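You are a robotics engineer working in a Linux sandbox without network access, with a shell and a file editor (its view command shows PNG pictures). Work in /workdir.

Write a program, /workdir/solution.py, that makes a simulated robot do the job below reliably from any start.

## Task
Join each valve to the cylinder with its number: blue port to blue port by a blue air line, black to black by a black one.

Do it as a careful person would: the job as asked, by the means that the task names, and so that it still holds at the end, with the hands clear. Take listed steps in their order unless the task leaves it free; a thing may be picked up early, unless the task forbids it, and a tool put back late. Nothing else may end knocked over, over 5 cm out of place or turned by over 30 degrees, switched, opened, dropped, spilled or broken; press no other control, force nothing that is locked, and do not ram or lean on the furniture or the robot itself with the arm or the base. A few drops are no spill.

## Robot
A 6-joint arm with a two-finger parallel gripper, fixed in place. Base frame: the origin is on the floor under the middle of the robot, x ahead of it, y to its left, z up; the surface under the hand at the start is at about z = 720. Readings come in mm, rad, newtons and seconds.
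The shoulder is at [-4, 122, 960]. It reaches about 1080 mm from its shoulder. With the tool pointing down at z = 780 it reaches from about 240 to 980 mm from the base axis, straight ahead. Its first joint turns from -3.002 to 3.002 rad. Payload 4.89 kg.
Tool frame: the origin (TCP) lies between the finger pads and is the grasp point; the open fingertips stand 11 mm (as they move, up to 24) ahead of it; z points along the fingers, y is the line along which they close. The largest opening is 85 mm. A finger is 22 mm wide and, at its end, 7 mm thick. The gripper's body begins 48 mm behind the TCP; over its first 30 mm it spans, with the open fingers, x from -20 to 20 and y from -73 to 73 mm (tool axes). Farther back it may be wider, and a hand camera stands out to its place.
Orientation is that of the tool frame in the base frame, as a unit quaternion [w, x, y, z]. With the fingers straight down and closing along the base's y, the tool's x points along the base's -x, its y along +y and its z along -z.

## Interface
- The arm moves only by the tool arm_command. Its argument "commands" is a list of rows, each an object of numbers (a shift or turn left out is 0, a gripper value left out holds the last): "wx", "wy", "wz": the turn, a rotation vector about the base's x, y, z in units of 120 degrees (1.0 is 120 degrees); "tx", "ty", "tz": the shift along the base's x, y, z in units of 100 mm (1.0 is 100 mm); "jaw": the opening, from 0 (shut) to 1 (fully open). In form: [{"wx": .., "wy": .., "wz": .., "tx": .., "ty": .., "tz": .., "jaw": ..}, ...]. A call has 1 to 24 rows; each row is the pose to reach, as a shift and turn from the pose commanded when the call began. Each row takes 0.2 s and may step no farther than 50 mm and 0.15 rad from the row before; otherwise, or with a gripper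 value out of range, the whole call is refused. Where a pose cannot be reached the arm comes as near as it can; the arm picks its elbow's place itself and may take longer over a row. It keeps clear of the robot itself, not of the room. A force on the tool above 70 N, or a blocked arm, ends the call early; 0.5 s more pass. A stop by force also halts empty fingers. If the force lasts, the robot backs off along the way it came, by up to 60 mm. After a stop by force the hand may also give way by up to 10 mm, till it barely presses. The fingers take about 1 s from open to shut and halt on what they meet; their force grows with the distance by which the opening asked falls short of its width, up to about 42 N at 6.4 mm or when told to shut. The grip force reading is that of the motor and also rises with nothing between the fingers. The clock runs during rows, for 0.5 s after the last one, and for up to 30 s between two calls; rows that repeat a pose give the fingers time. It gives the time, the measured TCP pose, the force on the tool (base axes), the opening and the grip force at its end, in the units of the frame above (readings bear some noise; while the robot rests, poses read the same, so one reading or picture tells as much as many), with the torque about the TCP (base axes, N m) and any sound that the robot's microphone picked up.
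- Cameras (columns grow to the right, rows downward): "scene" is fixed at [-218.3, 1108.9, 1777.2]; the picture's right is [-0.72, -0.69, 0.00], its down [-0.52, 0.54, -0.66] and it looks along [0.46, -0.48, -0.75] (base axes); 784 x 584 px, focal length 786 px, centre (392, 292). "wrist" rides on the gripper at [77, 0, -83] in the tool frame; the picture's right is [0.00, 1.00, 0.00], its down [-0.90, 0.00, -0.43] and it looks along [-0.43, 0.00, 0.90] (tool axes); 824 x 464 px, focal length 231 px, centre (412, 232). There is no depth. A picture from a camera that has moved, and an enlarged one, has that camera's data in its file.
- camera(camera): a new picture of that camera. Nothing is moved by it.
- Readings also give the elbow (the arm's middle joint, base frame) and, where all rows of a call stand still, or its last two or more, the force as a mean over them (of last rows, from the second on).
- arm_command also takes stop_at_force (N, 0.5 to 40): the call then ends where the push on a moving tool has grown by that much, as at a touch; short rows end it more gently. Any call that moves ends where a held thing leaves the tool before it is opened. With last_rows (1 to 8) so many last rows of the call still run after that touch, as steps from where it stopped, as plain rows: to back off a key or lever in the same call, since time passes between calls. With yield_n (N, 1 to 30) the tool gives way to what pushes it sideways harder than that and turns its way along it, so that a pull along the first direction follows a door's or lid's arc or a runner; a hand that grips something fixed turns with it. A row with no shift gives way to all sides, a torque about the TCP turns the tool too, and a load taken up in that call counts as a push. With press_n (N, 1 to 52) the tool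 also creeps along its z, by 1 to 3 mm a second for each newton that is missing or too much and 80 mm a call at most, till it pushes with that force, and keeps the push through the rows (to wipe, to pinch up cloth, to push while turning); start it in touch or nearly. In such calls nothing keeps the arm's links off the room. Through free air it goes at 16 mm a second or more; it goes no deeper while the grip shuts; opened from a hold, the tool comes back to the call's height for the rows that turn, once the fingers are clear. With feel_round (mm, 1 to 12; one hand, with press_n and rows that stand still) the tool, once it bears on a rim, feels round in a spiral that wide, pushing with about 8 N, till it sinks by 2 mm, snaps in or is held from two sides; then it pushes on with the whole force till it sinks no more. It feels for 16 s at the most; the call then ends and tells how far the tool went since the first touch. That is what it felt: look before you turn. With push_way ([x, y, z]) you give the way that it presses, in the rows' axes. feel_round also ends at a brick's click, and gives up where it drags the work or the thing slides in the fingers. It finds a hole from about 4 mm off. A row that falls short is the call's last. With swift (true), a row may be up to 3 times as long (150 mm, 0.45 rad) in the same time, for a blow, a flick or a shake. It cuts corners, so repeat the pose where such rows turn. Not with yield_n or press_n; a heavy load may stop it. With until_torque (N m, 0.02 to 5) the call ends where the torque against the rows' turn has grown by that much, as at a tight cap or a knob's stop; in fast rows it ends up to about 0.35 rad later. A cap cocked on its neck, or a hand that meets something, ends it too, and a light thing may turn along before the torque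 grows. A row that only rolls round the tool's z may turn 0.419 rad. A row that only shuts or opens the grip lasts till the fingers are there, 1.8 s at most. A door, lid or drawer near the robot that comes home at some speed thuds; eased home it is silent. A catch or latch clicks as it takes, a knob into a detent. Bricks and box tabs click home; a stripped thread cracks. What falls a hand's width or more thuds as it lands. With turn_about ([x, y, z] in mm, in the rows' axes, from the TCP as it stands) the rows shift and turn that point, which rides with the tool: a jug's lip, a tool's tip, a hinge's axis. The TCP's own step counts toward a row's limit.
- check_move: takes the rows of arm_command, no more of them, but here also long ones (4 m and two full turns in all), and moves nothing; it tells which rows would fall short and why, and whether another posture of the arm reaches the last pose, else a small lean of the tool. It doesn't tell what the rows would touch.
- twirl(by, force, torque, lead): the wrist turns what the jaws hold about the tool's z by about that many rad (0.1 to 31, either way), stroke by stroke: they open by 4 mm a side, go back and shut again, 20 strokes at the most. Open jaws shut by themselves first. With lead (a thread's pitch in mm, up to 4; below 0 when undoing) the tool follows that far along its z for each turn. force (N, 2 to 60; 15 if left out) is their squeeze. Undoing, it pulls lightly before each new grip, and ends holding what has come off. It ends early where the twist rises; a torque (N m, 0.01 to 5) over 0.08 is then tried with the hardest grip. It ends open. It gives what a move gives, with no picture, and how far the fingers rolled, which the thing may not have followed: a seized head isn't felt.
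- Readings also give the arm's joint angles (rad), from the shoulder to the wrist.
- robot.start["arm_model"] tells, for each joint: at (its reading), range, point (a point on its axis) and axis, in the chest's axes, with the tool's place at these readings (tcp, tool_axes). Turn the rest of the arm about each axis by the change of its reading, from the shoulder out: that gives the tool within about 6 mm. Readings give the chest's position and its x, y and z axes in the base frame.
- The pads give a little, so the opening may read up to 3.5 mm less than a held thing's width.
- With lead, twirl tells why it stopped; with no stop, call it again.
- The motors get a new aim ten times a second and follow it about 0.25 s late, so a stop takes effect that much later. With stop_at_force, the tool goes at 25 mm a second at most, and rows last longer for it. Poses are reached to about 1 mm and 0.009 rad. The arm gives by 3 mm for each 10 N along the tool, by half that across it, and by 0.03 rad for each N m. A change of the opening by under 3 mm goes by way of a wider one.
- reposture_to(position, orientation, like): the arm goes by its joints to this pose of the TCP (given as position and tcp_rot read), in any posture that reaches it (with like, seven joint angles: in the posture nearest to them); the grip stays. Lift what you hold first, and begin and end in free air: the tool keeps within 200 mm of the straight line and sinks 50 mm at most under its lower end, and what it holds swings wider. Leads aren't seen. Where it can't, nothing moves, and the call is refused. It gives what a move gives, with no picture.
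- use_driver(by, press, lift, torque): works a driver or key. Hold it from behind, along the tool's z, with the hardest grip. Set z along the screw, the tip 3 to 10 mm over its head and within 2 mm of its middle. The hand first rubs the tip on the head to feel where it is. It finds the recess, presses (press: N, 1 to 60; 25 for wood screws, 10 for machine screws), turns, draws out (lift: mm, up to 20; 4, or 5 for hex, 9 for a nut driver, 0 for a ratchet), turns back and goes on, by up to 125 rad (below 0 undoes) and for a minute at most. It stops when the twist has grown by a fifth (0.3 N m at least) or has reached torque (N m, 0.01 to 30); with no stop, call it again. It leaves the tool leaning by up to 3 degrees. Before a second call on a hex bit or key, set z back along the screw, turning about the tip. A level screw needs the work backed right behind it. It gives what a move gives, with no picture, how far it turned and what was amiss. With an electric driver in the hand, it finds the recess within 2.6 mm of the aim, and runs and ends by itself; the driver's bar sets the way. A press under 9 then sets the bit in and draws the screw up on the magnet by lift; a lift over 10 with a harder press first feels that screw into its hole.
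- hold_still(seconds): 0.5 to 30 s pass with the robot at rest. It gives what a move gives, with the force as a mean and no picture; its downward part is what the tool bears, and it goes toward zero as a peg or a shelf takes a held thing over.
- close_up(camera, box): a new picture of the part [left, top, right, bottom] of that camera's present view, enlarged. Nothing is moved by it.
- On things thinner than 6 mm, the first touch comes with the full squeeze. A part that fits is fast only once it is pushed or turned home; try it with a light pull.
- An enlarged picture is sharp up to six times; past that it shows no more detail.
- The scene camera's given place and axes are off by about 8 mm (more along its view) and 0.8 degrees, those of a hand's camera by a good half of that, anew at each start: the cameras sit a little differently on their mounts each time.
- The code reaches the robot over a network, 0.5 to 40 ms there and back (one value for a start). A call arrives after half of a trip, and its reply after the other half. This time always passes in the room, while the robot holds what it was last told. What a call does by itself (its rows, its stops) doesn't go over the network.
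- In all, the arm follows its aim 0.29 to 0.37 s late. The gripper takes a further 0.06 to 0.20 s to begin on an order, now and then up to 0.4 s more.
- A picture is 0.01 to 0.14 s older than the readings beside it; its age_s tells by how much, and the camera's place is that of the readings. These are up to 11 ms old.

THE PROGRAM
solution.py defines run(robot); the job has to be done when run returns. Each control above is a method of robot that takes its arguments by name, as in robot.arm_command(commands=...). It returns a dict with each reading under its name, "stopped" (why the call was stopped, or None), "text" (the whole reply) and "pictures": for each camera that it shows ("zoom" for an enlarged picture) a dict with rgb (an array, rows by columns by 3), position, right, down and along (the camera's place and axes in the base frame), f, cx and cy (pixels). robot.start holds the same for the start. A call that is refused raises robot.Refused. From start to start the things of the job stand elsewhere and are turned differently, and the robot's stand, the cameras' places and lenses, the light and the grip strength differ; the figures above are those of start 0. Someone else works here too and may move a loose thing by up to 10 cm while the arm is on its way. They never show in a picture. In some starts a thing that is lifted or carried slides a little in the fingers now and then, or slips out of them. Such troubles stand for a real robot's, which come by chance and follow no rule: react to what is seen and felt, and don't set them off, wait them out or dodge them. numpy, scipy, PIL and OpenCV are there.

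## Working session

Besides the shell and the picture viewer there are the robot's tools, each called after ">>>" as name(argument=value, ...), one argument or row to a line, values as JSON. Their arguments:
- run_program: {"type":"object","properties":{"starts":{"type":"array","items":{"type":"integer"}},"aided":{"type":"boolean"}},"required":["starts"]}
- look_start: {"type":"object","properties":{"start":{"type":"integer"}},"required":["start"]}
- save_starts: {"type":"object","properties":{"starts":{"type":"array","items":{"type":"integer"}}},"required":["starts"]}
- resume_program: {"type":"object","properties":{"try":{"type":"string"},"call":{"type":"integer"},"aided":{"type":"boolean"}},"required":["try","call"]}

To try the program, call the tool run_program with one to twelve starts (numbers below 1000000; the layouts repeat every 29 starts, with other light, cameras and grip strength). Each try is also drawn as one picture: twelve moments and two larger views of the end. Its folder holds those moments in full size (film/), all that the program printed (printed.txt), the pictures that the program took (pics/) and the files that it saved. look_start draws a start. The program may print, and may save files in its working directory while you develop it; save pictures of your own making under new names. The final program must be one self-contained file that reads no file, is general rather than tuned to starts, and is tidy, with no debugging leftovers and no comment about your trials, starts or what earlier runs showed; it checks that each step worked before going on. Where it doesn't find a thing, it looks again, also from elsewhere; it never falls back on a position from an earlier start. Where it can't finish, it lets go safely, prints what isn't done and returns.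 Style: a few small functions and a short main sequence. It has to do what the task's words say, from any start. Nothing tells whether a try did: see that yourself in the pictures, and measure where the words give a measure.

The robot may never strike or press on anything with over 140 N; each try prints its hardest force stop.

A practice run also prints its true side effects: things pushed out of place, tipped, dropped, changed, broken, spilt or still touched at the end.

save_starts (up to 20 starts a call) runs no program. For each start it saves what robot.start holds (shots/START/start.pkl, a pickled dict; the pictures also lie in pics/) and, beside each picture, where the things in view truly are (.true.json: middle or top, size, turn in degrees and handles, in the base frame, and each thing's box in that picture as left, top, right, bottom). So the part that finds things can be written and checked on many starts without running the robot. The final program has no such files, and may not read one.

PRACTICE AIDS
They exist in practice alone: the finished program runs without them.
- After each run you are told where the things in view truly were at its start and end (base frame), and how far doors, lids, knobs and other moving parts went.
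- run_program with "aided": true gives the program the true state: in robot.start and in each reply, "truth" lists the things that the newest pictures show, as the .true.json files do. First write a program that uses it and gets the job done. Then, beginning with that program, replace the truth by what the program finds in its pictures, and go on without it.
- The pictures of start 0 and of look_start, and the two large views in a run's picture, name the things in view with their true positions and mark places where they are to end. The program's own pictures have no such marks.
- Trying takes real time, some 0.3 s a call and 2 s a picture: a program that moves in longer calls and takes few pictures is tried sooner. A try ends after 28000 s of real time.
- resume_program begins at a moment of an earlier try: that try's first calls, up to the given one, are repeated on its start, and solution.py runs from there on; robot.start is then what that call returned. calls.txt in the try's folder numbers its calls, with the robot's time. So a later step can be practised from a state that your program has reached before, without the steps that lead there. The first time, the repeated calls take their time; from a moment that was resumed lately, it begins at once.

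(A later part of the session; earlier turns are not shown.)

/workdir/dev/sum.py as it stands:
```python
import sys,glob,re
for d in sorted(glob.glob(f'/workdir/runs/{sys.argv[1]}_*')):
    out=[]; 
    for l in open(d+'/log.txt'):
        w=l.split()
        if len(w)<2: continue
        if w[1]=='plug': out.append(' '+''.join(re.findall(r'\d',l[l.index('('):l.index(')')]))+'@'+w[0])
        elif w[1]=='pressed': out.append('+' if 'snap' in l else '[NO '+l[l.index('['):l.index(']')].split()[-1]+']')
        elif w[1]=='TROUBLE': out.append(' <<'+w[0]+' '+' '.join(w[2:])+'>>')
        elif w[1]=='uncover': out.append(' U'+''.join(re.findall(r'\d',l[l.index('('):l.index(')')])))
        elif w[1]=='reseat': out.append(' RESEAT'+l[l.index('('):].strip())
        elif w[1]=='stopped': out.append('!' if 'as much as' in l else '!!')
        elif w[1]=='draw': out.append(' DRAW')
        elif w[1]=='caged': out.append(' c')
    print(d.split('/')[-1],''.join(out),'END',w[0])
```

>>> run_program(
  starts=[70,47,48,49,52,53,55,56,57,32,34,39],
  aided=true,
)

```text
start 70: the program ran to its end; ended at 2007 s after 732 calls; force stops 0; side effects: none; picture: runs/024_start70/film.png
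truly, at the start (base frame, mm): air line middle [188.0, 826.0, 723.0]; hose coupling middle [249.0, 722.0, 727.0], turned 42.0 degrees; hose coupling middle [283.0, 751.0, 727.0], turned -140.0 degrees; air line middle [134.0, 777.0, 723.0]; hose coupling middle [187.0, 669.0, 727.0], turned 38.0 degrees; hose coupling middle [223.0, 695.0, 727.0], turned -144.0 degrees; air line middle [144.0, 658.0, 723.0]; hose coupling middle [182.0, 543.0, 727.0], turned 30.0 degrees; hose coupling middle [221.0, 565.0, 727.0], turned -152.0 degrees; air line middle [288.0, 918.0, 723.0]; hose coupling middle [366.0, 826.0, 727.0], turned 52.0 degrees; hose coupling middle [394.0, 861.0, 727.0], turned -130.0 degrees; air line middle [559.0, 201.0, 723.0]; hose coupling middle [461.0, 272.0, 727.0], turned -137.0 degrees; hose coupling middle [493.0, 303.0, 727.0], turned -145.0 degrees; air line middle [690.0, 364.0, 723.0]
truly, at the end (base frame, mm): air line middle [323.0, 583.0, 807.0]; hose coupling middle [346.0, 471.0, 774.0], turned -116.0 degrees; hose coupling middle [375.0, 675.0, 780.0], turned 170.0 degrees; air line middle [385.0, 612.0, 807.0]; hose coupling middle [284.0, 533.0, 774.0], turned -113.0 degrees; hose coupling middle [423.0, 626.0, 781.0], turned -29.0 degrees; air line middle [440.0, 511.0, 791.0]; hose coupling middle [471.0, 579.0, 780.0], turned 66.0 degrees; hose coupling middle [378.0, 440.0, 774.0], turned -30.0 degrees; air line middle [426.0, 491.0, 868.0]; hose coupling middle [315.0, 502.0, 774.0], turned -154.0 degrees; hose coupling middle [519.0, 531.0, 780.0], turned -125.0 degrees; air line middle [413.0, 563.0, 787.0]; hose coupling middle [313.0, 561.0, 774.0], turned -46.0 degrees; hose coupling middle [451.0, 654.0, 781.0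], turned 128.0 degrees; air line middle [437.0, 605.0, 793.0]
Trying again: the coupling is held askew.
Trying again: the coupling does not go into its port.
All eight lines are joined.

start 47: the program ran to its end; ended at 1703 s after 593 calls; force stops 0; side effects: none; picture: runs/024_start47/film.png
truly, at the start (base frame, mm): air line middle [274.0, 722.0, 723.0]; hose coupling middle [356.0, 633.0, 727.0], turned 55.0 degrees; hose coupling middle [383.0, 669.0, 727.0], turned -128.0 degrees; air line middle [176.0, 707.0, 723.0]; hose coupling middle [252.0, 622.0, 727.0], turned 53.0 degrees; hose coupling middle [285.0, 643.0, 727.0], turned -156.0 degrees; air line middle [158.0, 614.0, 723.0]; hose coupling middle [200.0, 500.0, 727.0], turned 31.0 degrees; hose coupling middle [238.0, 523.0, 727.0], turned -149.0 degrees; air line middle [415.0, 829.0, 723.0]; hose coupling middle [445.0, 712.0, 727.0], turned 26.0 degrees; hose coupling middle [485.0, 731.0, 727.0], turned -156.0 degrees; air line middle [569.0, 202.0, 724.0]; hose coupling middle [463.0, 250.0, 727.0], turned -116.0 degrees; hose coupling middle [482.0, 290.0, 727.0], turned 68.0 degrees; air line middle [672.0, 347.0, 723.0]
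truly, at the end (base frame, mm): air line middle [434.0, 522.0, 814.0]; hose coupling middle [417.0, 400.0, 774.0], turned -125.0 degrees; hose coupling middle [445.0, 604.0, 780.0], turned -142.0 degrees; air line middle [459.0, 503.0, 788.0]; hose coupling middle [493.0, 556.0, 780.0], turned 134.0 degrees; hose coupling middle [355.0, 462.0, 774.0], turned -55.0 degrees; air line middle [547.0, 445.0, 809.0]; hose coupling middle [541.0, 509.0, 781.0], turned 75.0 degrees; hose coupling middle [448.0, 369.0, 774.0], turned -36.0 degrees; air line middle [500.0, 487.0, 806.0]; hose coupling middle [386.0, 431.0, 774.0], turned -110.0 degrees; hose coupling middle [590.0, 460.0, 780.0], turned -109.0 degrees; air line middle [432.0, 579.0, 782.0]; hose coupling middle [521.0, 583.0, 781.0], turned -168.0 degrees; hose coupling middle [383.0, 491.0, 774.0], turned -38.0 degrees; air line middle [564.0, 472.0, 793.0]
All eight lines are joined.

start 48: the program ran to its end; ended at 1509 s after 551 calls; force stops 0; side effects: none; picture: runs/024_start48/film.png
truly, at the start (base frame, mm): air line middle [384.0, 735.0, 723.0]; hose coupling middle [416.0, 618.0, 727.0], turned 28.0 degrees; hose coupling middle [457.0, 638.0, 727.0], turned -154.0 degrees; air line middle [262.0, 732.0, 723.0]; hose coupling middle [300.0, 618.0, 727.0], turned 30.0 degrees; hose coupling middle [339.0, 640.0, 727.0], turned -151.0 degrees; air line middle [197.0, 572.0, 723.0]; hose coupling middle [278.0, 483.0, 727.0], turned 54.0 degrees; hose coupling middle [305.0, 518.0, 727.0], turned -128.0 degrees; air line middle [396.0, 828.0, 723.0]; hose coupling middle [490.0, 751.0, 727.0], turned 63.0 degrees; hose coupling middle [511.0, 791.0, 727.0],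 turned -119.0 degrees; air line middle [666.0, 210.0, 723.0]; hose coupling middle [546.0, 228.0, 727.0], turned -110.0 degrees; hose coupling middle [561.0, 270.0, 727.0], turned -116.0 degrees; air line middle [821.0, 262.0, 723.0]
truly, at the end (base frame, mm): air line middle [563.0, 501.0, 821.0]; hose coupling middle [516.0, 604.0, 780.0], turned 101.0 degrees; hose coupling middle [488.0, 400.0, 774.0], turned -125.0 degrees; air line middle [472.0, 537.0, 777.0]; hose coupling middle [426.0, 463.0, 774.0], turned -57.0 degrees; hose coupling middle [564.0, 556.0, 780.0], turned -172.0 degrees; air line middle [600.0, 462.0, 784.0]; hose coupling middle [612.0, 508.0, 780.0], turned -109.0 degrees; hose coupling middle [519.0, 369.0, 774.0], turned -39.0 degrees; air line middle [579.0, 461.0, 813.0]; hose coupling middle [457.0, 431.0, 774.0], turned -114.0 degrees; hose coupling middle [660.0, 460.0, 780.0], turned -155.0 degrees; air line middle [599.0, 520.0, 798.0]; hose coupling middle [688.0, 487.0, 780.0], turned -159.0 degrees; hose coupling middle [485.0, 460.0, 774.0], turned 22.0 degrees; air line middle [564.0, 547.0, 795.0]
All eight lines are joined.

start 49: the program ran to its end; ended at 2255 s after 828 calls; force stops 0; side effects: none; picture: runs/024_start49/film.png
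truly, at the start (base frame, mm): air line middle [125.0, 713.0, 724.0]; hose coupling middle [196.0, 616.0, 727.0], turned 47.0 degrees; hose coupling middle [227.0, 648.0, 727.0], turned 47.0 degrees; air line middle [34.0, 758.0, 723.0]; hose coupling middle [107.0, 662.0, 727.0], turned 49.0 degrees; hose coupling middle [137.0, 695.0, 727.0], turned -133.0 degrees; air line middle [71.0, 638.0, 723.0]; hose coupling middle [105.0, 527.0, 727.0], turned 19.0 degrees; hose coupling middle [148.0, 541.0, 727.0], turned -162.0 degrees; air line middle [289.0, 898.0, 723.0]; hose coupling middle [320.0, 785.0, 727.0], turned 20.0 degrees; hose coupling middle [362.0, 799.0, 727.0], turned -161.0 degrees; air line middle [359.0, 262.0, 723.0]; hose coupling middle [287.0, 363.0, 727.0], turned -165.0 degrees; hose coupling middle [330.0, 376.0, 727.0], turned 17.0 degrees; air line middle [501.0, 365.0, 723.0]
truly, at the end (base frame, mm): air line middle [354.0, 539.0, 807.0]; hose coupling middle [307.0, 440.0, 774.0], turned -47.0 degrees; hose coupling middle [400.0, 578.0, 780.0], turned -101.0 degrees; air line middle [343.0, 570.0, 833.0]; hose coupling middle [276.0, 471.0, 774.0], turned -145.0 degrees; hose coupling middle [304.0, 675.0, 780.0], turned -22.0 degrees; air line middle [248.0, 598.0, 789.0]; hose coupling middle [214.0, 533.0, 775.0], turned -74.0 degrees; hose coupling middle [352.0, 626.0, 781.0], turned -93.0 degrees; air line middle [361.0, 553.0, 813.0]; hose coupling middle [448.0, 530.0, 781.0], turned 170.0 degrees; hose coupling middle [245.0, 502.0, 774.0], turned -125.0 degrees; air line middle [371.0, 572.0, 798.0]; hose coupling middle [428.0, 606.0, 780.0], turned -134.0 degrees; hose coupling middle [335.0, 468.0, 774.0], turned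 18.0 degrees; air line middle [343.0, 633.0, 801.0]
Trying again: the coupling slipped out of the fingers.
Trying again: the coupling does not go into its port.
Trying again: the fingers missed the coupling.
Trying again: the coupling does not go into its port.
Trying again: the coupling slipped out of the fingers.
All eight lines are joined.

start 52: the program ran to its end; ended at 2545 s after 919 calls; force stops 0; side effects: none; picture: runs/024_start52/film.png
truly, at the start (base frame, mm): air line middle [220.0, 826.0, 724.0]; hose coupling middle [306.0, 742.0, 727.0], turned -122.0 degrees; hose coupling middle [332.0, 778.0, 727.0], turned -124.0 degrees; air line middle [192.0, 815.0, 725.0]; hose coupling middle [227.0, 704.0, 727.0], turned 31.0 degrees; hose coupling middle [269.0, 717.0, 727.0], turned 25.0 degrees; air line middle [158.0, 589.0, 722.0]; hose coupling middle [272.0, 548.0, 727.0], turned -98.0 degrees; hose coupling middle [279.0, 593.0, 727.0], turned -98.0 degrees; air line middle [331.0, 867.0, 723.0]; hose coupling middle [425.0, 790.0, 727.0], turned 62.0 degrees; hose coupling middle [446.0, 829.0, 727.0], turned -119.0 degrees; air line middle [603.0, 203.0, 723.0]; hose coupling middle [509.0, 279.0, 727.0], turned -140.0 degrees; hose coupling middle [543.0, 308.0, 727.0], turned -148.0 degrees; air line middle [701.0, 358.0, 723.0]
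truly, at the end (base frame, mm): air line middle [501.0, 486.0, 802.0]; hose coupling middle [386.0, 502.0, 774.0], turned 61.0 degrees; hose coupling middle [589.0, 531.0, 780.0], turned -109.0 degrees; air line middle [473.0, 573.0, 864.0]; hose coupling middle [417.0, 471.0, 774.0], turned -104.0 degrees; hose coupling middle [445.0, 674.0, 780.0], turned 0.0 degrees; air line middle [451.0, 547.0, 814.0]; hose coupling middle [448.0, 440.0, 774.0], turned -46.0 degrees; hose coupling middle [541.0, 579.0, 780.0], turned -152.0 degrees; air line middle [413.0, 641.0, 809.0]; hose coupling middle [355.0, 534.0, 774.0], turned -105.0 degrees; hose coupling middle [493.0, 627.0, 780.0], turned -32.0 degrees; air line middle [502.0, 609.0, 799.0]; hose coupling middle [446.0, 499.0, 774.0], turned 18.0 degrees; hose coupling middle [473.0, 702.0, 780.0], turned 79.0 degrees; air line middle [523.0, 501.0, 795.0]
Trying again: the coupling slipped out of the fingers.
All eight lines are joined.

start 53: the program ran to its end; ended at 1659 s after 591 calls; force stops 0; side effects: none; picture: runs/024_start53/film.png
truly, at the start (base frame, mm): air line middle [361.0, 663.0, 723.0]; hose coupling middle [421.0, 557.0, 727.0], turned 44.0 degrees; hose coupling middle [455.0, 586.0, 727.0], turned -141.0 degrees; air line middle [233.0, 710.0, 723.0]; hose coupling middle [324.0, 630.0, 727.0], turned 61.0 degrees; hose coupling middle [347.0, 668.0, 727.0], turned -65.0 degrees; air line middle [217.0, 555.0, 723.0]; hose coupling middle [308.0, 475.0, 727.0], turned 61.0 degrees; hose coupling middle [331.0, 514.0, 727.0], turned -121.0 degrees; air line middle [470.0, 820.0, 723.0]; hose coupling middle [538.0, 720.0, 727.0], turned 46.0 degrees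; hose coupling middle [569.0, 751.0, 727.0], turned -136.0 degrees; air line middle [732.0, 131.0, 723.0]; hose coupling middle [621.0, 179.0, 727.0], turned -125.0 degrees; hose coupling middle [646.0, 217.0, 727.0], turned -134.0 degrees; air line middle [864.0, 275.0, 724.0]
truly, at the end (base frame, mm): air line middle [460.0, 524.0, 821.0]; hose coupling middle [488.0, 400.0, 775.0], turned -112.0 degrees; hose coupling middle [516.0, 604.0, 780.0], turned -29.0 degrees; air line middle [472.0, 544.0, 779.0]; hose coupling middle [426.0, 463.0, 774.0], turned -56.0 degrees; hose coupling middle [564.0, 556.0, 780.0], turned -148.0 degrees; air line middle [607.0, 417.0, 787.0]; hose coupling middle [612.0, 508.0, 780.0], turned 107.0 degrees; hose coupling middle [519.0, 369.0, 774.0], turned -46.0 degrees; air line middle [592.0, 429.0, 809.0]; hose coupling middle [457.0, 431.0, 774.0], turned -122.0 degrees; hose coupling middle [661.0, 459.0, 781.0], turned -6.0 degrees; air line middle [500.0, 577.0, 778.0]; hose coupling middle [592.0, 583.0, 780.0], turned -163.0 degrees; hose coupling middle [454.0, 491.0, 774.0], turned -44.0 degrees; air line middle [558.0, 551.0, 789.0]
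All eight lines are joined.

start 55: the program ran to its end; ended at 1662 s after 591 calls; force stops 0; side effects: none; picture: runs/024_start55/film.png
truly, at the start (base frame, mm): air line middle [306.0, 711.0, 723.0]; hose coupling middle [365.0, 606.0, 727.0], turned 41.0 degrees; hose coupling middle [399.0, 634.0, 727.0], turned -141.0 degrees; air line middle [239.0, 647.0, 723.0]; hose coupling middle [308.0, 548.0, 727.0], turned 46.0 degrees; hose coupling middle [339.0, 580.0, 727.0], turned -135.0 degrees; air line middle [118.0, 558.0, 722.0]; hose coupling middle [216.0, 486.0, 727.0], turned -115.0 degrees; hose coupling middle [235.0, 527.0, 727.0], turned -115.0 degrees; air line middle [396.0, 818.0, 723.0]; hose coupling middle [436.0, 704.0, 727.0], turned 31.0 degrees; hose coupling middle [475.0, 727.0, 727.0], turned -151.0 degrees; air line middle [649.0, 70.0, 723.0]; hose coupling middle [558.0, 151.0, 727.0], turned -143.0 degrees; hose coupling middle [594.0, 178.0, 727.0], turned -151.0 degrees; air line middle [766.0, 237.0, 723.0]
truly, at the end (base frame, mm): air line middle [526.0, 469.0, 829.0]; hose coupling middle [480.0, 568.0, 780.0], turned 169.0 degrees; hose coupling middle [453.0, 365.0, 774.0], turned -115.0 degrees; air line middle [438.0, 500.0, 775.0]; hose coupling middle [390.0, 427.0, 774.0], turned -55.0 degrees; hose coupling middle [529.0, 521.0, 780.0], turned -158.0 degrees; air line middle [580.0, 408.0, 809.0]; hose coupling middle [577.0, 472.0, 780.0], turned -141.0 degrees; hose coupling middle [484.0, 334.0, 774.0], turned -47.0 degrees; air line middle [535.0, 454.0, 831.0]; hose coupling middle [421.0, 396.0, 774.0], turned -116.0 degrees; hose coupling middle [625.0, 424.0, 780.0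], turned -62.0 degrees; air line middle [557.0, 484.0, 802.0]; hose coupling middle [653.0, 452.0, 780.0], turned -150.0 degrees; hose coupling middle [450.0, 424.0, 774.0], turned 34.0 degrees; air line middle [525.0, 512.0, 795.0]
Trying again: the coupling does not go into its port.
All eight lines are joined.

start 56: the program ran to its end; ended at 1687 s after 598 calls; force stops 0; side effects: none; picture: runs/024_start56/film.png
truly, at the start (base frame, mm): air line middle [215.0, 822.0, 723.0]; hose coupling middle [269.0, 714.0, 727.0], turned 38.0 degrees; hose coupling middle [305.0, 741.0, 727.0], turned -143.0 degrees; air line middle [201.0, 629.0, 723.0]; hose coupling middle [204.0, 508.0, 727.0], turned 168.0 degrees; hose coupling middle [248.0, 517.0, 727.0], turned 17.0 degrees; air line middle [189.0, 704.0, 724.0]; hose coupling middle [249.0, 602.0, 727.0], turned 40.0 degrees; hose coupling middle [279.0, 621.0, 727.0], turned 39.0 degrees; air line middle [430.0, 834.0, 723.0]; hose coupling middle [480.0, 729.0, 727.0], turned 27.0 degrees; hose coupling middle [520.0, 749.0, 727.0], turned -154.0 degrees; air line middle [557.0, 128.0, 724.0]; hose coupling middle [484.0, 224.0, 727.0], turned 27.0 degrees; hose coupling middle [524.0, 245.0, 727.0], turned 26.0 degrees; air line middle [688.0, 259.0, 723.0]
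truly, at the end (base frame, mm): air line middle [382.0, 553.0, 800.0]; hose coupling middle [382.0, 435.0, 774.0], turned -114.0 degrees; hose coupling middle [409.0, 640.0, 780.0], turned -150.0 degrees; air line middle [410.0, 563.0, 794.0]; hose coupling middle [319.0, 498.0, 774.0], turned -124.0 degrees; hose coupling middle [458.0, 592.0, 780.0], turned -94.0 degrees; air line middle [505.0, 466.0, 794.0]; hose coupling middle [505.0, 543.0, 780.0], turned 163.0 degrees; hose coupling middle [413.0, 404.0, 774.0], turned -47.0 degrees; air line middle [474.0, 446.0, 803.0]; hose coupling middle [554.0, 495.0, 780.0], turned 83.0 degrees; hose coupling middle [351.0, 466.0, 774.0], turned -126.0 degrees; air line middle [396.0, 573.0, 785.0]; hose coupling middle [410.0, 464.0, 774.0], turned 79.0 degrees; hose coupling middle [438.0, 667.0, 780.0], turned 97.0 degrees; air line middle [439.0, 521.0, 786.0]
All eight lines are joined.

start 57: the program ran to its end; ended at 1555 s after 569 calls; force stops 0; side effects: none; picture: runs/024_start57/film.png
truly, at the start (base frame, mm): air line middle [176.0, 605.0, 723.0]; hose coupling middle [284.0, 551.0, 727.0], turned 78.0 degrees; hose coupling middle [297.0, 594.0, 727.0], turned -107.0 degrees; air line middle [177.0, 592.0, 725.0]; hose coupling middle [184.0, 468.0, 727.0], turned 33.0 degrees; hose coupling middle [221.0, 492.0, 727.0], turned -148.0 degrees; air line middle [24.0, 639.0, 723.0]; hose coupling middle [120.0, 565.0, 727.0], turned 65.0 degrees; hose coupling middle [141.0, 606.0, 727.0], turned -9.0 degrees; air line middle [316.0, 802.0, 723.0]; hose coupling middle [374.0, 697.0, 727.0], turned 42.0 degrees; hose coupling middle [409.0, 725.0, 727.0], turned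 -141.0 degrees; air line middle [518.0, 241.0, 723.0]; hose coupling middle [434.0, 304.0, 727.0], turned -113.0 degrees; hose coupling middle [452.0, 345.0, 727.0], turned 70.0 degrees; air line middle [587.0, 255.0, 723.0]
truly, at the end (base frame, mm): air line middle [420.0, 506.0, 832.0]; hose coupling middle [374.0, 604.0, 780.0], turned -161.0 degrees; hose coupling middle [346.0, 400.0, 774.0], turned -147.0 degrees; air line middle [417.0, 476.0, 802.0]; hose coupling middle [378.0, 369.0, 774.0], turned -22.0 degrees; hose coupling middle [471.0, 507.0, 780.0], turned 99.0 degrees; air line middle [390.0, 470.0, 819.0]; hose coupling middle [284.0, 463.0, 774.0], turned -67.0 degrees; hose coupling middle [422.0, 556.0, 780.0], turned -136.0 degrees; air line middle [441.0, 452.0, 814.0]; hose coupling middle [315.0, 431.0, 774.0], turned -151.0 degrees; hose coupling middle [518.0, 460.0, 781.0], turned 174.0 degrees; air line middle [444.0, 532.0, 810.0]; hose coupling middle [547.0, 488.0, 780.0], turned 142.0 degrees; hose coupling middle [344.0, 460.0, 774.0], turned 23.0 degrees; air line middle [440.0, 525.0, 816.0]
All eight lines are joined.

start 32: the program ran to its end; ended at 1504 s after 533 calls; force stops 0; side effects: none; picture: runs/024_start32/film.png
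truly, at the start (base frame, mm): air line middle [202.0, 756.0, 723.0]; hose coupling middle [296.0, 680.0, 727.0], turned 63.0 degrees; hose coupling middle [317.0, 719.0, 727.0], turned -65.0 degrees; air line middle [232.0, 639.0, 723.0]; hose coupling middle [317.0, 553.0, 727.0], turned 56.0 degrees; hose coupling middle [342.0, 589.0, 727.0], turned -125.0 degrees; air line middle [108.0, 651.0, 723.0]; hose coupling middle [154.0, 539.0, 727.0], turned 34.0 degrees; hose coupling middle [191.0, 563.0, 727.0], turned -148.0 degrees; air line middle [309.0, 734.0, 723.0]; hose coupling middle [374.0, 632.0, 727.0], turned 51.0 degrees; hose coupling middle [407.0, 662.0, 727.0], turned -138.0 degrees; air line middle [635.0, 156.0, 723.0]; hose coupling middle [518.0, 187.0, 727.0], turned -116.0 degrees; hose coupling middle [537.0, 227.0, 727.0], turned -124.0 degrees; air line middle [738.0, 210.0, 723.0]
truly, at the end (base frame, mm): air line middle [386.0, 512.0, 809.0]; hose coupling middle [417.0, 400.0, 774.0], turned -106.0 degrees; hose coupling middle [445.0, 604.0, 780.0], turned 161.0 degrees; air line middle [441.0, 474.0, 815.0]; hose coupling middle [448.0, 369.0, 774.0], turned -54.0 degrees; hose coupling middle [541.0, 508.0, 780.0], turned 154.0 degrees; air line middle [441.0, 537.0, 795.0]; hose coupling middle [355.0, 463.0, 774.0], turned -106.0 degrees; hose coupling middle [493.0, 556.0, 780.0], turned -106.0 degrees; air line middle [484.0, 483.0, 868.0]; hose coupling middle [386.0, 432.0, 775.0], turned -137.0 degrees; hose coupling middle [589.0, 461.0, 780.0], turned -127.0 degrees; air line middle [439.0, 582.0, 787.0]; hose coupling middle [521.0, 584.0, 780.0], turned -171.0 degrees; hose coupling middle [383.0, 491.0, 774.0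], turned -50.0 degrees; air line middle [463.0, 533.0, 813.0]
All eight lines are joined.

start 34: the program ran to its end; ended at 2203 s after 1459 calls; force stops 0; side effects: none; picture: runs/024_start34/film.png
truly, at the start (base frame, mm): air line middle [294.0, 755.0, 723.0]; hose coupling middle [341.0, 644.0, 727.0], turned 35.0 degrees; hose coupling middle [378.0, 669.0, 727.0], turned -147.0 degrees; air line middle [229.0, 611.0, 723.0]; hose coupling middle [270.0, 498.0, 727.0], turned -177.0 degrees; hose coupling middle [309.0, 520.0, 727.0], turned -158.0 degrees; air line middle [162.0, 650.0, 724.0]; hose coupling middle [181.0, 530.0, 727.0], turned -162.0 degrees; hose coupling middle [224.0, 547.0, 727.0], turned -153.0 degrees; air line middle [364.0, 861.0, 723.0]; hose coupling middle [406.0, 747.0, 727.0], turned 32.0 degrees; hose coupling middle [444.0, 770.0, 727.0], turned -150.0 degrees; air line middle [615.0, 198.0, 723.0]; hose coupling middle [499.0, 212.0, 727.0], turned -108.0 degrees; hose coupling middle [505.0, 255.0, 727.0], turned -112.0 degrees; air line middle [759.0, 316.0, 724.0]
truly, at the end (base frame, mm): air line middle [294.0, 755.0, 723.0]; hose coupling middle [341.0, 644.0, 727.0], turned 35.0 degrees; hose coupling middle [378.0, 669.0, 727.0], turned -147.0 degrees; air line middle [229.0, 611.0, 723.0]; hose coupling middle [270.0, 498.0, 727.0], turned -177.0 degrees; hose coupling middle [309.0, 520.0, 727.0], turned -158.0 degrees; air line middle [162.0, 650.0, 724.0]; hose coupling middle [181.0, 530.0, 727.0], turned -162.0 degrees; hose coupling middle [224.0, 547.0, 727.0], turned -153.0 degrees; air line middle [364.0, 861.0, 723.0]; hose coupling middle [406.0, 747.0, 727.0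], turned 32.0 degrees; hose coupling middle [444.0, 770.0, 727.0], turned -150.0 degrees; air line middle [615.0, 198.0, 723.0]; air line middle [759.0, 316.0, 724.0]; hose coupling middle [640.0, 341.0, 727.0], turned -112.0 degrees; hose coupling middle [658.0, 382.0, 727.0], turned -113.0 degrees
in: zero-size array to reduction operation maximum which has no identity.
Trying again: zero-size array to reduction operation maximum which has no identity.
Trying again: zero-size array to reduction operation maximum which has no identity.
Trying again: zero-size array to reduction operation maximum which has no identity.
Trying again: zero-size array to reduction operation maximum which has no identity.
Trying again: zero-size array to reduction operation maximum which has no identity.
Trying again: zero-size array to reduction operation maximum which has no identity.
Trying again: zero-size array to reduction operation maximum which has no identity.
Trying again: zero-size array to reduction operation maximum which has no identity.
Trying again: zero-size array to reduction operation maximum which has no identity.
Trying again: zero-size array to reduction operation maximum which has no identity.
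Trying again: zero-size array to reduction operation maximum which has no identity.
Trying again: zero-size array to reduction operation maximum which has no identity.
Trying again: zero-size array to reduction operation maximum which has no identity.
Trying again: zero-size array to reduction operation maximum which has no identity.
Trying again: zero-size array to reduction operation maximum which has no identity.
Trying again: zero-size array to reduction operation maximum which has no identity.
Trying again: zero-size array to reduction operation maximum which has no identity.
Trying again: zero-size array to reduction operation maximum which has no identity.
Trying again: zero-size array to reduction operation maximum which has no identity.
Trying again: zero-size array to reduction operation maximum which has no identity.
Trying again: zero-size array to reduction operation maximum which has no identity.
Trying again: zero-size array to reduction operation maximum which has no identity.
Trying again: zero-size array to reduction operation maximum which has no identity.
Not done: the blue line of the valve at place 3 in its row.
Not done: the black line of the valve at place 4 in its row.
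Not done: the black line of the valve at place 3 in its row.
Not done: the black line of the valve at place 2 in its row.
Not done: the black line of the valve at place 1 in its row.
Not done: the blue line of the valve at place 1 in its row.
Not done: the blue line of the valve at place 4 in its row.
Not done: the blue line of the valve at place 2 in its row.
Finished.

start 39: the program ran to its end; ended at 1629 s after 568 calls; force stops 0; side effects: none; picture: runs/024_start39/film.png
truly, at the start (base frame, mm): air line middle [178.0, 681.0, 723.0]; hose coupling middle [235.0, 580.0, 727.0], turned 35.0 degrees; hose coupling middle [271.0, 605.0, 727.0], turned -145.0 degrees; air line middle [102.0, 708.0, 723.0]; hose coupling middle [160.0, 602.0, 727.0], turned 41.0 degrees; hose coupling middle [195.0, 630.0, 727.0], turned 42.0 degrees; air line middle [37.0, 661.0, 723.0]; hose coupling middle [90.0, 553.0, 727.0], turned 38.0 degrees; hose coupling middle [126.0, 579.0, 727.0], turned -144.0 degrees; air line middle [207.0, 783.0, 723.0]; hose coupling middle [267.0, 678.0, 727.0], turned 41.0 degrees; hose coupling middle [301.0, 707.0, 727.0], turned -140.0 degrees; air line middle [453.0, 274.0, 723.0]; hose coupling middle [409.0, 368.0, 727.0], turned -145.0 degrees; hose coupling middle [443.0, 397.0, 727.0], turned 41.0 degrees; air line middle [589.0, 258.0, 723.0]
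truly, at the end (base frame, mm): air line middle [291.0, 540.0, 793.0]; hose coupling middle [311.0, 435.0, 774.0], turned -174.0 degrees; hose coupling middle [339.0, 639.0, 780.0], turned -62.0 degrees; air line middle [389.0, 535.0, 814.0]; hose coupling middle [280.0, 467.0, 774.0], turned -107.0 degrees; hose coupling middle [483.0, 495.0, 780.0], turned -11.0 degrees; air line middle [350.0, 501.0, 797.0]; hose coupling middle [342.0, 405.0, 774.0], turned -32.0 degrees; hose coupling middle [435.0, 543.0, 780.0], turned -135.0 degrees; air line middle [358.0, 543.0, 787.0]; hose coupling middle [387.0, 592.0, 780.0], turned 63.0 degrees; hose coupling middle [249.0, 498.0, 774.0], turned -98.0 degrees; air line middle [448.0, 478.0, 784.0]; hose coupling middle [370.0, 433.0, 774.0], turned 22.0 degrees; hose coupling middle [463.0, 571.0, 780.0], turned 166.0 degrees; air line middle [312.0, 577.0, 788.0]
All eight lines are joined.
```

```bash
cd /workdir; ls; ls runs | tail -15; cp -r src dev/src_024; python3 dev/sum.py 024; head -60 runs/024_start34/log.txt
```

```text
__pycache__
build.sh
dev
pics
runs
shots
solution.py
src
start0
023_start40
023_start41
023_start45
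024_start32
024_start34
024_start39
024_start47
024_start48
024_start49
024_start52
024_start53
024_start55
024_start56
024_start57
024_start70
024_start32  013@109+ 112@203+ 012@298+ 110@376+ 011@467+ 113@551+ 010@652+ 111@736+ 000@851+ 101@936+ 003@1022+ 102@1107+ 001@1194+ 103@1276+ 002@1367+ 100@1449 100@1455+ END 1502
024_start34  <<62 Traceback (most recent call last):>> <<99 Traceback (most recent call last):>> <<136 Traceback (most recent call last):>> <<175 Traceback (most recent call last):>> <<212 Traceback (most recent call last):>> <<248 Traceback (most recent call last):>> <<284 Traceback (most recent call last):>> <<320 Traceback (most recent call last):>> <<356 Traceback (most recent call last):>> <<392 Traceback (most recent call last):>> <<428 Traceback (most recent call last):>> <<463 Traceback (most recent call last):>> <<501 Traceback (most recent call last):>> <<537 Traceback (most recent call last):>> <<575 Traceback (most recent call last):>> <<612 Traceback (most recent call last):>> <<649 Traceback (most recent call last):>> <<686 Traceback (most recent call last):>> <<722 Traceback (most recent call last):>> <<758 Traceback (most recent call last):>> <<794 Traceback (most recent call last):>> <<831 Traceback (most recent call last):>> <<867 Traceback (most recent call last):>> <<902 Traceback (most recent call last):>> <<939 Traceback (most recent call last):>> <<976 Traceback (most recent call last):>> <<1013 Traceback (most recent call last):>> <<1049 Traceback (most recent call last):>> <<1084 Traceback (most recent call last):>> <<1120 Traceback (most recent call last):>> <<1158 Traceback (most recent call last):>> <<1194 Traceback (most recent call last):>> <<1224 Traceback (most recent call last):>> <<1261 Traceback (most recent call last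):>> <<1297 Traceback (most recent call last):>> <<1332 Traceback (most recent call last):>> <<1367 Traceback (most recent call last):>> <<1401 Traceback (most recent call last):>> <<1436 Traceback (most recent call last):>> <<1472 Traceback (most recent call last):>> <<1509 Traceback (most recent call last):>> <<1547 Traceback (most recent call last):>> <<1584 Traceback (most recent call last):>> <<1618 Traceback (most recent call last):>> <<1655 Traceback (most recent call last):>> <<1692 Traceback (most recent call last):>> <<1729 Traceback (most recent call last):>> <<1764 Traceback (most recent call last):>> <<1801 Traceback (most recent call last):>> <<1838 Traceback (most recent call last):>> <<1873 Traceback (most recent call last):>> <<1910 Traceback (most recent call last):>> <<1948 Traceback (most recent call last):>> <<1984 Traceback (most recent call last):>> <<2020 Traceback (most recent call last):>> <<2056 Traceback (most recent call last):>> <<2091 Traceback (most recent call last):>> <<2128 Traceback (most recent call last):>> <<2164 Traceback (most recent call last):>> <<2200 Traceback (most recent call last):>> END 2202
024_start39  013@116+ 112@201+ 012@297+ 110@375+ 011@470+ 113@551+ 010@653+ 111@733+ 000@849+ 101@933+ 003@1026+ 102@1109+ 001@1196 001@1208+ 001@1309+ 103@1388+ 002@1473+ 100@1560+ END 1627
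024_start47  013@115+ 112@206+ 012@313[NO 2.4] 012@358+ 110@430+ U113! 011@574+ 113@657+ 010@763+ 111@844+ 000@958+ 101@1039+ 003@1134+ 102@1217+ U103! 001@1354+ 103@1434+ U100 002@1570+ 100@1652+ END 1701
024_start48  013@108+ 112@188+ 012@284+ 110@360+ 011@452+ 113@533+ 003@644+ 102@728+ 010@822+ 111@904+ 000@992+ 101@1073+ U103 001@1210+ 103@1284+ 002@1374+ 100@1455+ END 1506
024_start49  013@110+ 112@192+ 012@293+!! <<366 the coupling slipped out of the fingers>> 110@446+ 011@539+ 113@628+ 010@737+ 111@822+ 000@931+ 101@1012[NO 1.4] 101@1037[NO 3.3] 101@1060[NO 2.1] <<1085 the coupling does not go into its port>>! 101@1184+ 003@1279+ 003@1388+ 003@1497+ 102@1598+!!! 001@1698+! <<1768 the fingers missed the coupling>>! c 103@1853 <<1857 the coupling does not go into its port>> 103@1947+ c 002@2058+!! <<2129 the coupling slipped out of the fingers>> 100@2202+ END 2252
024_start52  013@109+ 112@196+ RESEAT(1, 1, 3) 1.00 012@343+ 110@420+ U113! U113! U113! 011@664+ 113@746+ 010@855+ 111@937+ 000@1048+!! <<1151 the coupling slipped out of the fingers>> 101@1227 101@1234+ 003@1325+ 102@1440[NO 1.3] 102@1484+ U103 001@1613+ 103@1691+! U100! U100! U100! DRAW U100! U100! U100! DRAW! U100! U100! U100! 002@2357+ 100@2436[NO 2.7] 100@2466[NO 2.4] 100@2496+ END 2542
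024_start53  013@114+ 112@217+ 012@318+ 110@417+ 011@511+ 113@594+ 010@699+ 111@780[NO 2.9] 111@808[NO 2.] 111@832+ 000@937+ 101@1019+ 003@1106+ 102@1188+ 001@1277+ 103@1353+ U100! 002@1489+ 100@1569 100@1576[NO 2.6] 100@1608+ END 1656
024_start55  013@110+ 112@192+ 003@302+ 102@394+ 012@486+ 110@563+ 011@661+ 113@745+ 010@850+ 111@930+ 000@1022+ 101@1103[NO 3.] 101@1129[NO 1.9] 101@1167 <<1171 the coupling does not go into its port>>! 101@1270+ 001@1363+ 103@1441+ 002@1528+ 100@1610+ END 1660
024_start56  013@111+ 112@214+ 012@312+ 012@445+ 110@522+ 011@616+ 113@698+ 010@797+ 111@876+ 000@986+ 101@1064+ 003@1154[NO 1.3] 003@1201+ 102@1276+ 001@1362+ 103@1441+! c 002@1553+ 100@1633+ END 1685
024_start57  013@114+ 112@194+ 012@288+ 110@365+ 011@459+ 113@539+ 010@642+ 111@721+ U102! 003@877+ 102@972+ 000@1054+ c 101@1147+ 001@1244+ 103@1319 103@1323+ 002@1415 002@1428+ 100@1501+ END 1552
024_start70  013@111+ 112@193+ 012@291+ 110@369+ 011@463+ 113@546+ U111!!! c <<677 the coupling is held askew>> 010@772+ 111@853+ 000@964+ 101@1045+ 003@1131[NO 0.6] 003@1176+ 102@1255[NO 3.2] 102@1283[NO 2.3] 102@1304[NO 2.6] <<1325 the coupling does not go into its port>> U102! U102! U102! 102@1557+ RESEAT(1, 1, 2) 3.00[NO 2.2]! 001@1713+ 103@1790+ 002@1876+ 100@1958+ END 2004
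45 web 0 5 0 {}
62 TROUBLE Traceback (most recent call last):
  File "solution.py", line 1658, in work
    self.join(valves[0])
    ~~~~~~~~~^^^^^^^^^^^
  File "solution.py", line 1643, in join
    self.first_end(valve)
    ~~~~~~~~~~~~~~^^^^^^^
  File "solution.py", line 1582, in first_end
    pile = self.piles.pop(colour, None) or self.survey(colour)[1]
                                           ~~~~~~~~~~~^^^^^^^^
  File "solution.py", line 1538, in survey
    return views, read_pile(views, self.bench, self.outward[colour])
                  ~~~~~~~~~^^^^^^^^^^^^^^^^^^^^^^^^^^^^^^^^^^^^^^^^^
  File "solution.py", line 1700, in read_pile
    t=time.process_time(); p=_rp(pics,bench,outward,anchors); n=_S['n']; _S['n']+=1
                             ~~~^^^^^^^^^^^^^^^^^^^^^^^^^^^^
  File "solution.py", line 911, in read_pile
    pile = map_table(views, grid, bench)
  File "solution.py", line 892, in map_table
    edge = np.nonzero(bare.mean(axis=1) > 0.3)[0].max() - 3
           ~~~~~~~~~~~~~~~~~~~~~~~~~~~~~~~~~~~~~~~~~~^^
    return umr_maximum(a, axis, None, out, keepdims, initial, where)
ValueError: zero-size array to reduction operation maximum which has no identity

82 web 1 5 0 {}
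99 TROUBLE Traceback (most recent call last):
  File "solution.py", line 1658, in work
    self.join(valves[0])
    ~~~~~~~~~^^^^^^^^^^^
  File "solution.py", line 1643, in join
    self.first_end(valve)
    ~~~~~~~~~~~~~~^^^^^^^
  File "solution.py", line 1582, in first_end
    pile = self.piles.pop(colour, None) or self.survey(colour)[1]
                                           ~~~~~~~~~~~^^^^^^^^
  File "solution.py", line 1538, in survey
    return views, read_pile(views, self.bench, self.outward[colour])
                  ~~~~~~~~~^^^^^^^^^^^^^^^^^^^^^^^^^^^^^^^^^^^^^^^^^
  File "solution.py", line 1700, in read_pile
    t=time.process_time(); p=_rp(pics,bench,outward,anchors); n=_S['n']; _S['n']+=1
                             ~~~^^^^^^^^^^^^^^^^^^^^^^^^^^^^
  File "solution.py", line 911, in read_pile
    pile = map_table(views, grid, bench)
  File "solution.py", line 892, in map_table
    edge = np.nonzero(bare.mean(axis=1) > 0.3)[0].max() - 3
           ~~~~~~~~~~~~~~~~~~~~~~~~~~~~~~~~~~~~~~~~~~^^
    return umr_maximum(a, axis, None, out, keepdims, initial, where)
ValueError: zero-size array to reduction operation maximum which has no identity

117 web 2 5 0 {}
136 TROUBLE Traceback (most recent call last):
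  File "solution.py", line 1658, in work
    self.join(valves[0])
    ~~~~~~~~~^^^^^^^^^^^
  File "solution.py", line 1643, in join
    self.first_end(valve)
    ~~~~~~~~~~~~~~^^^^^^^
```

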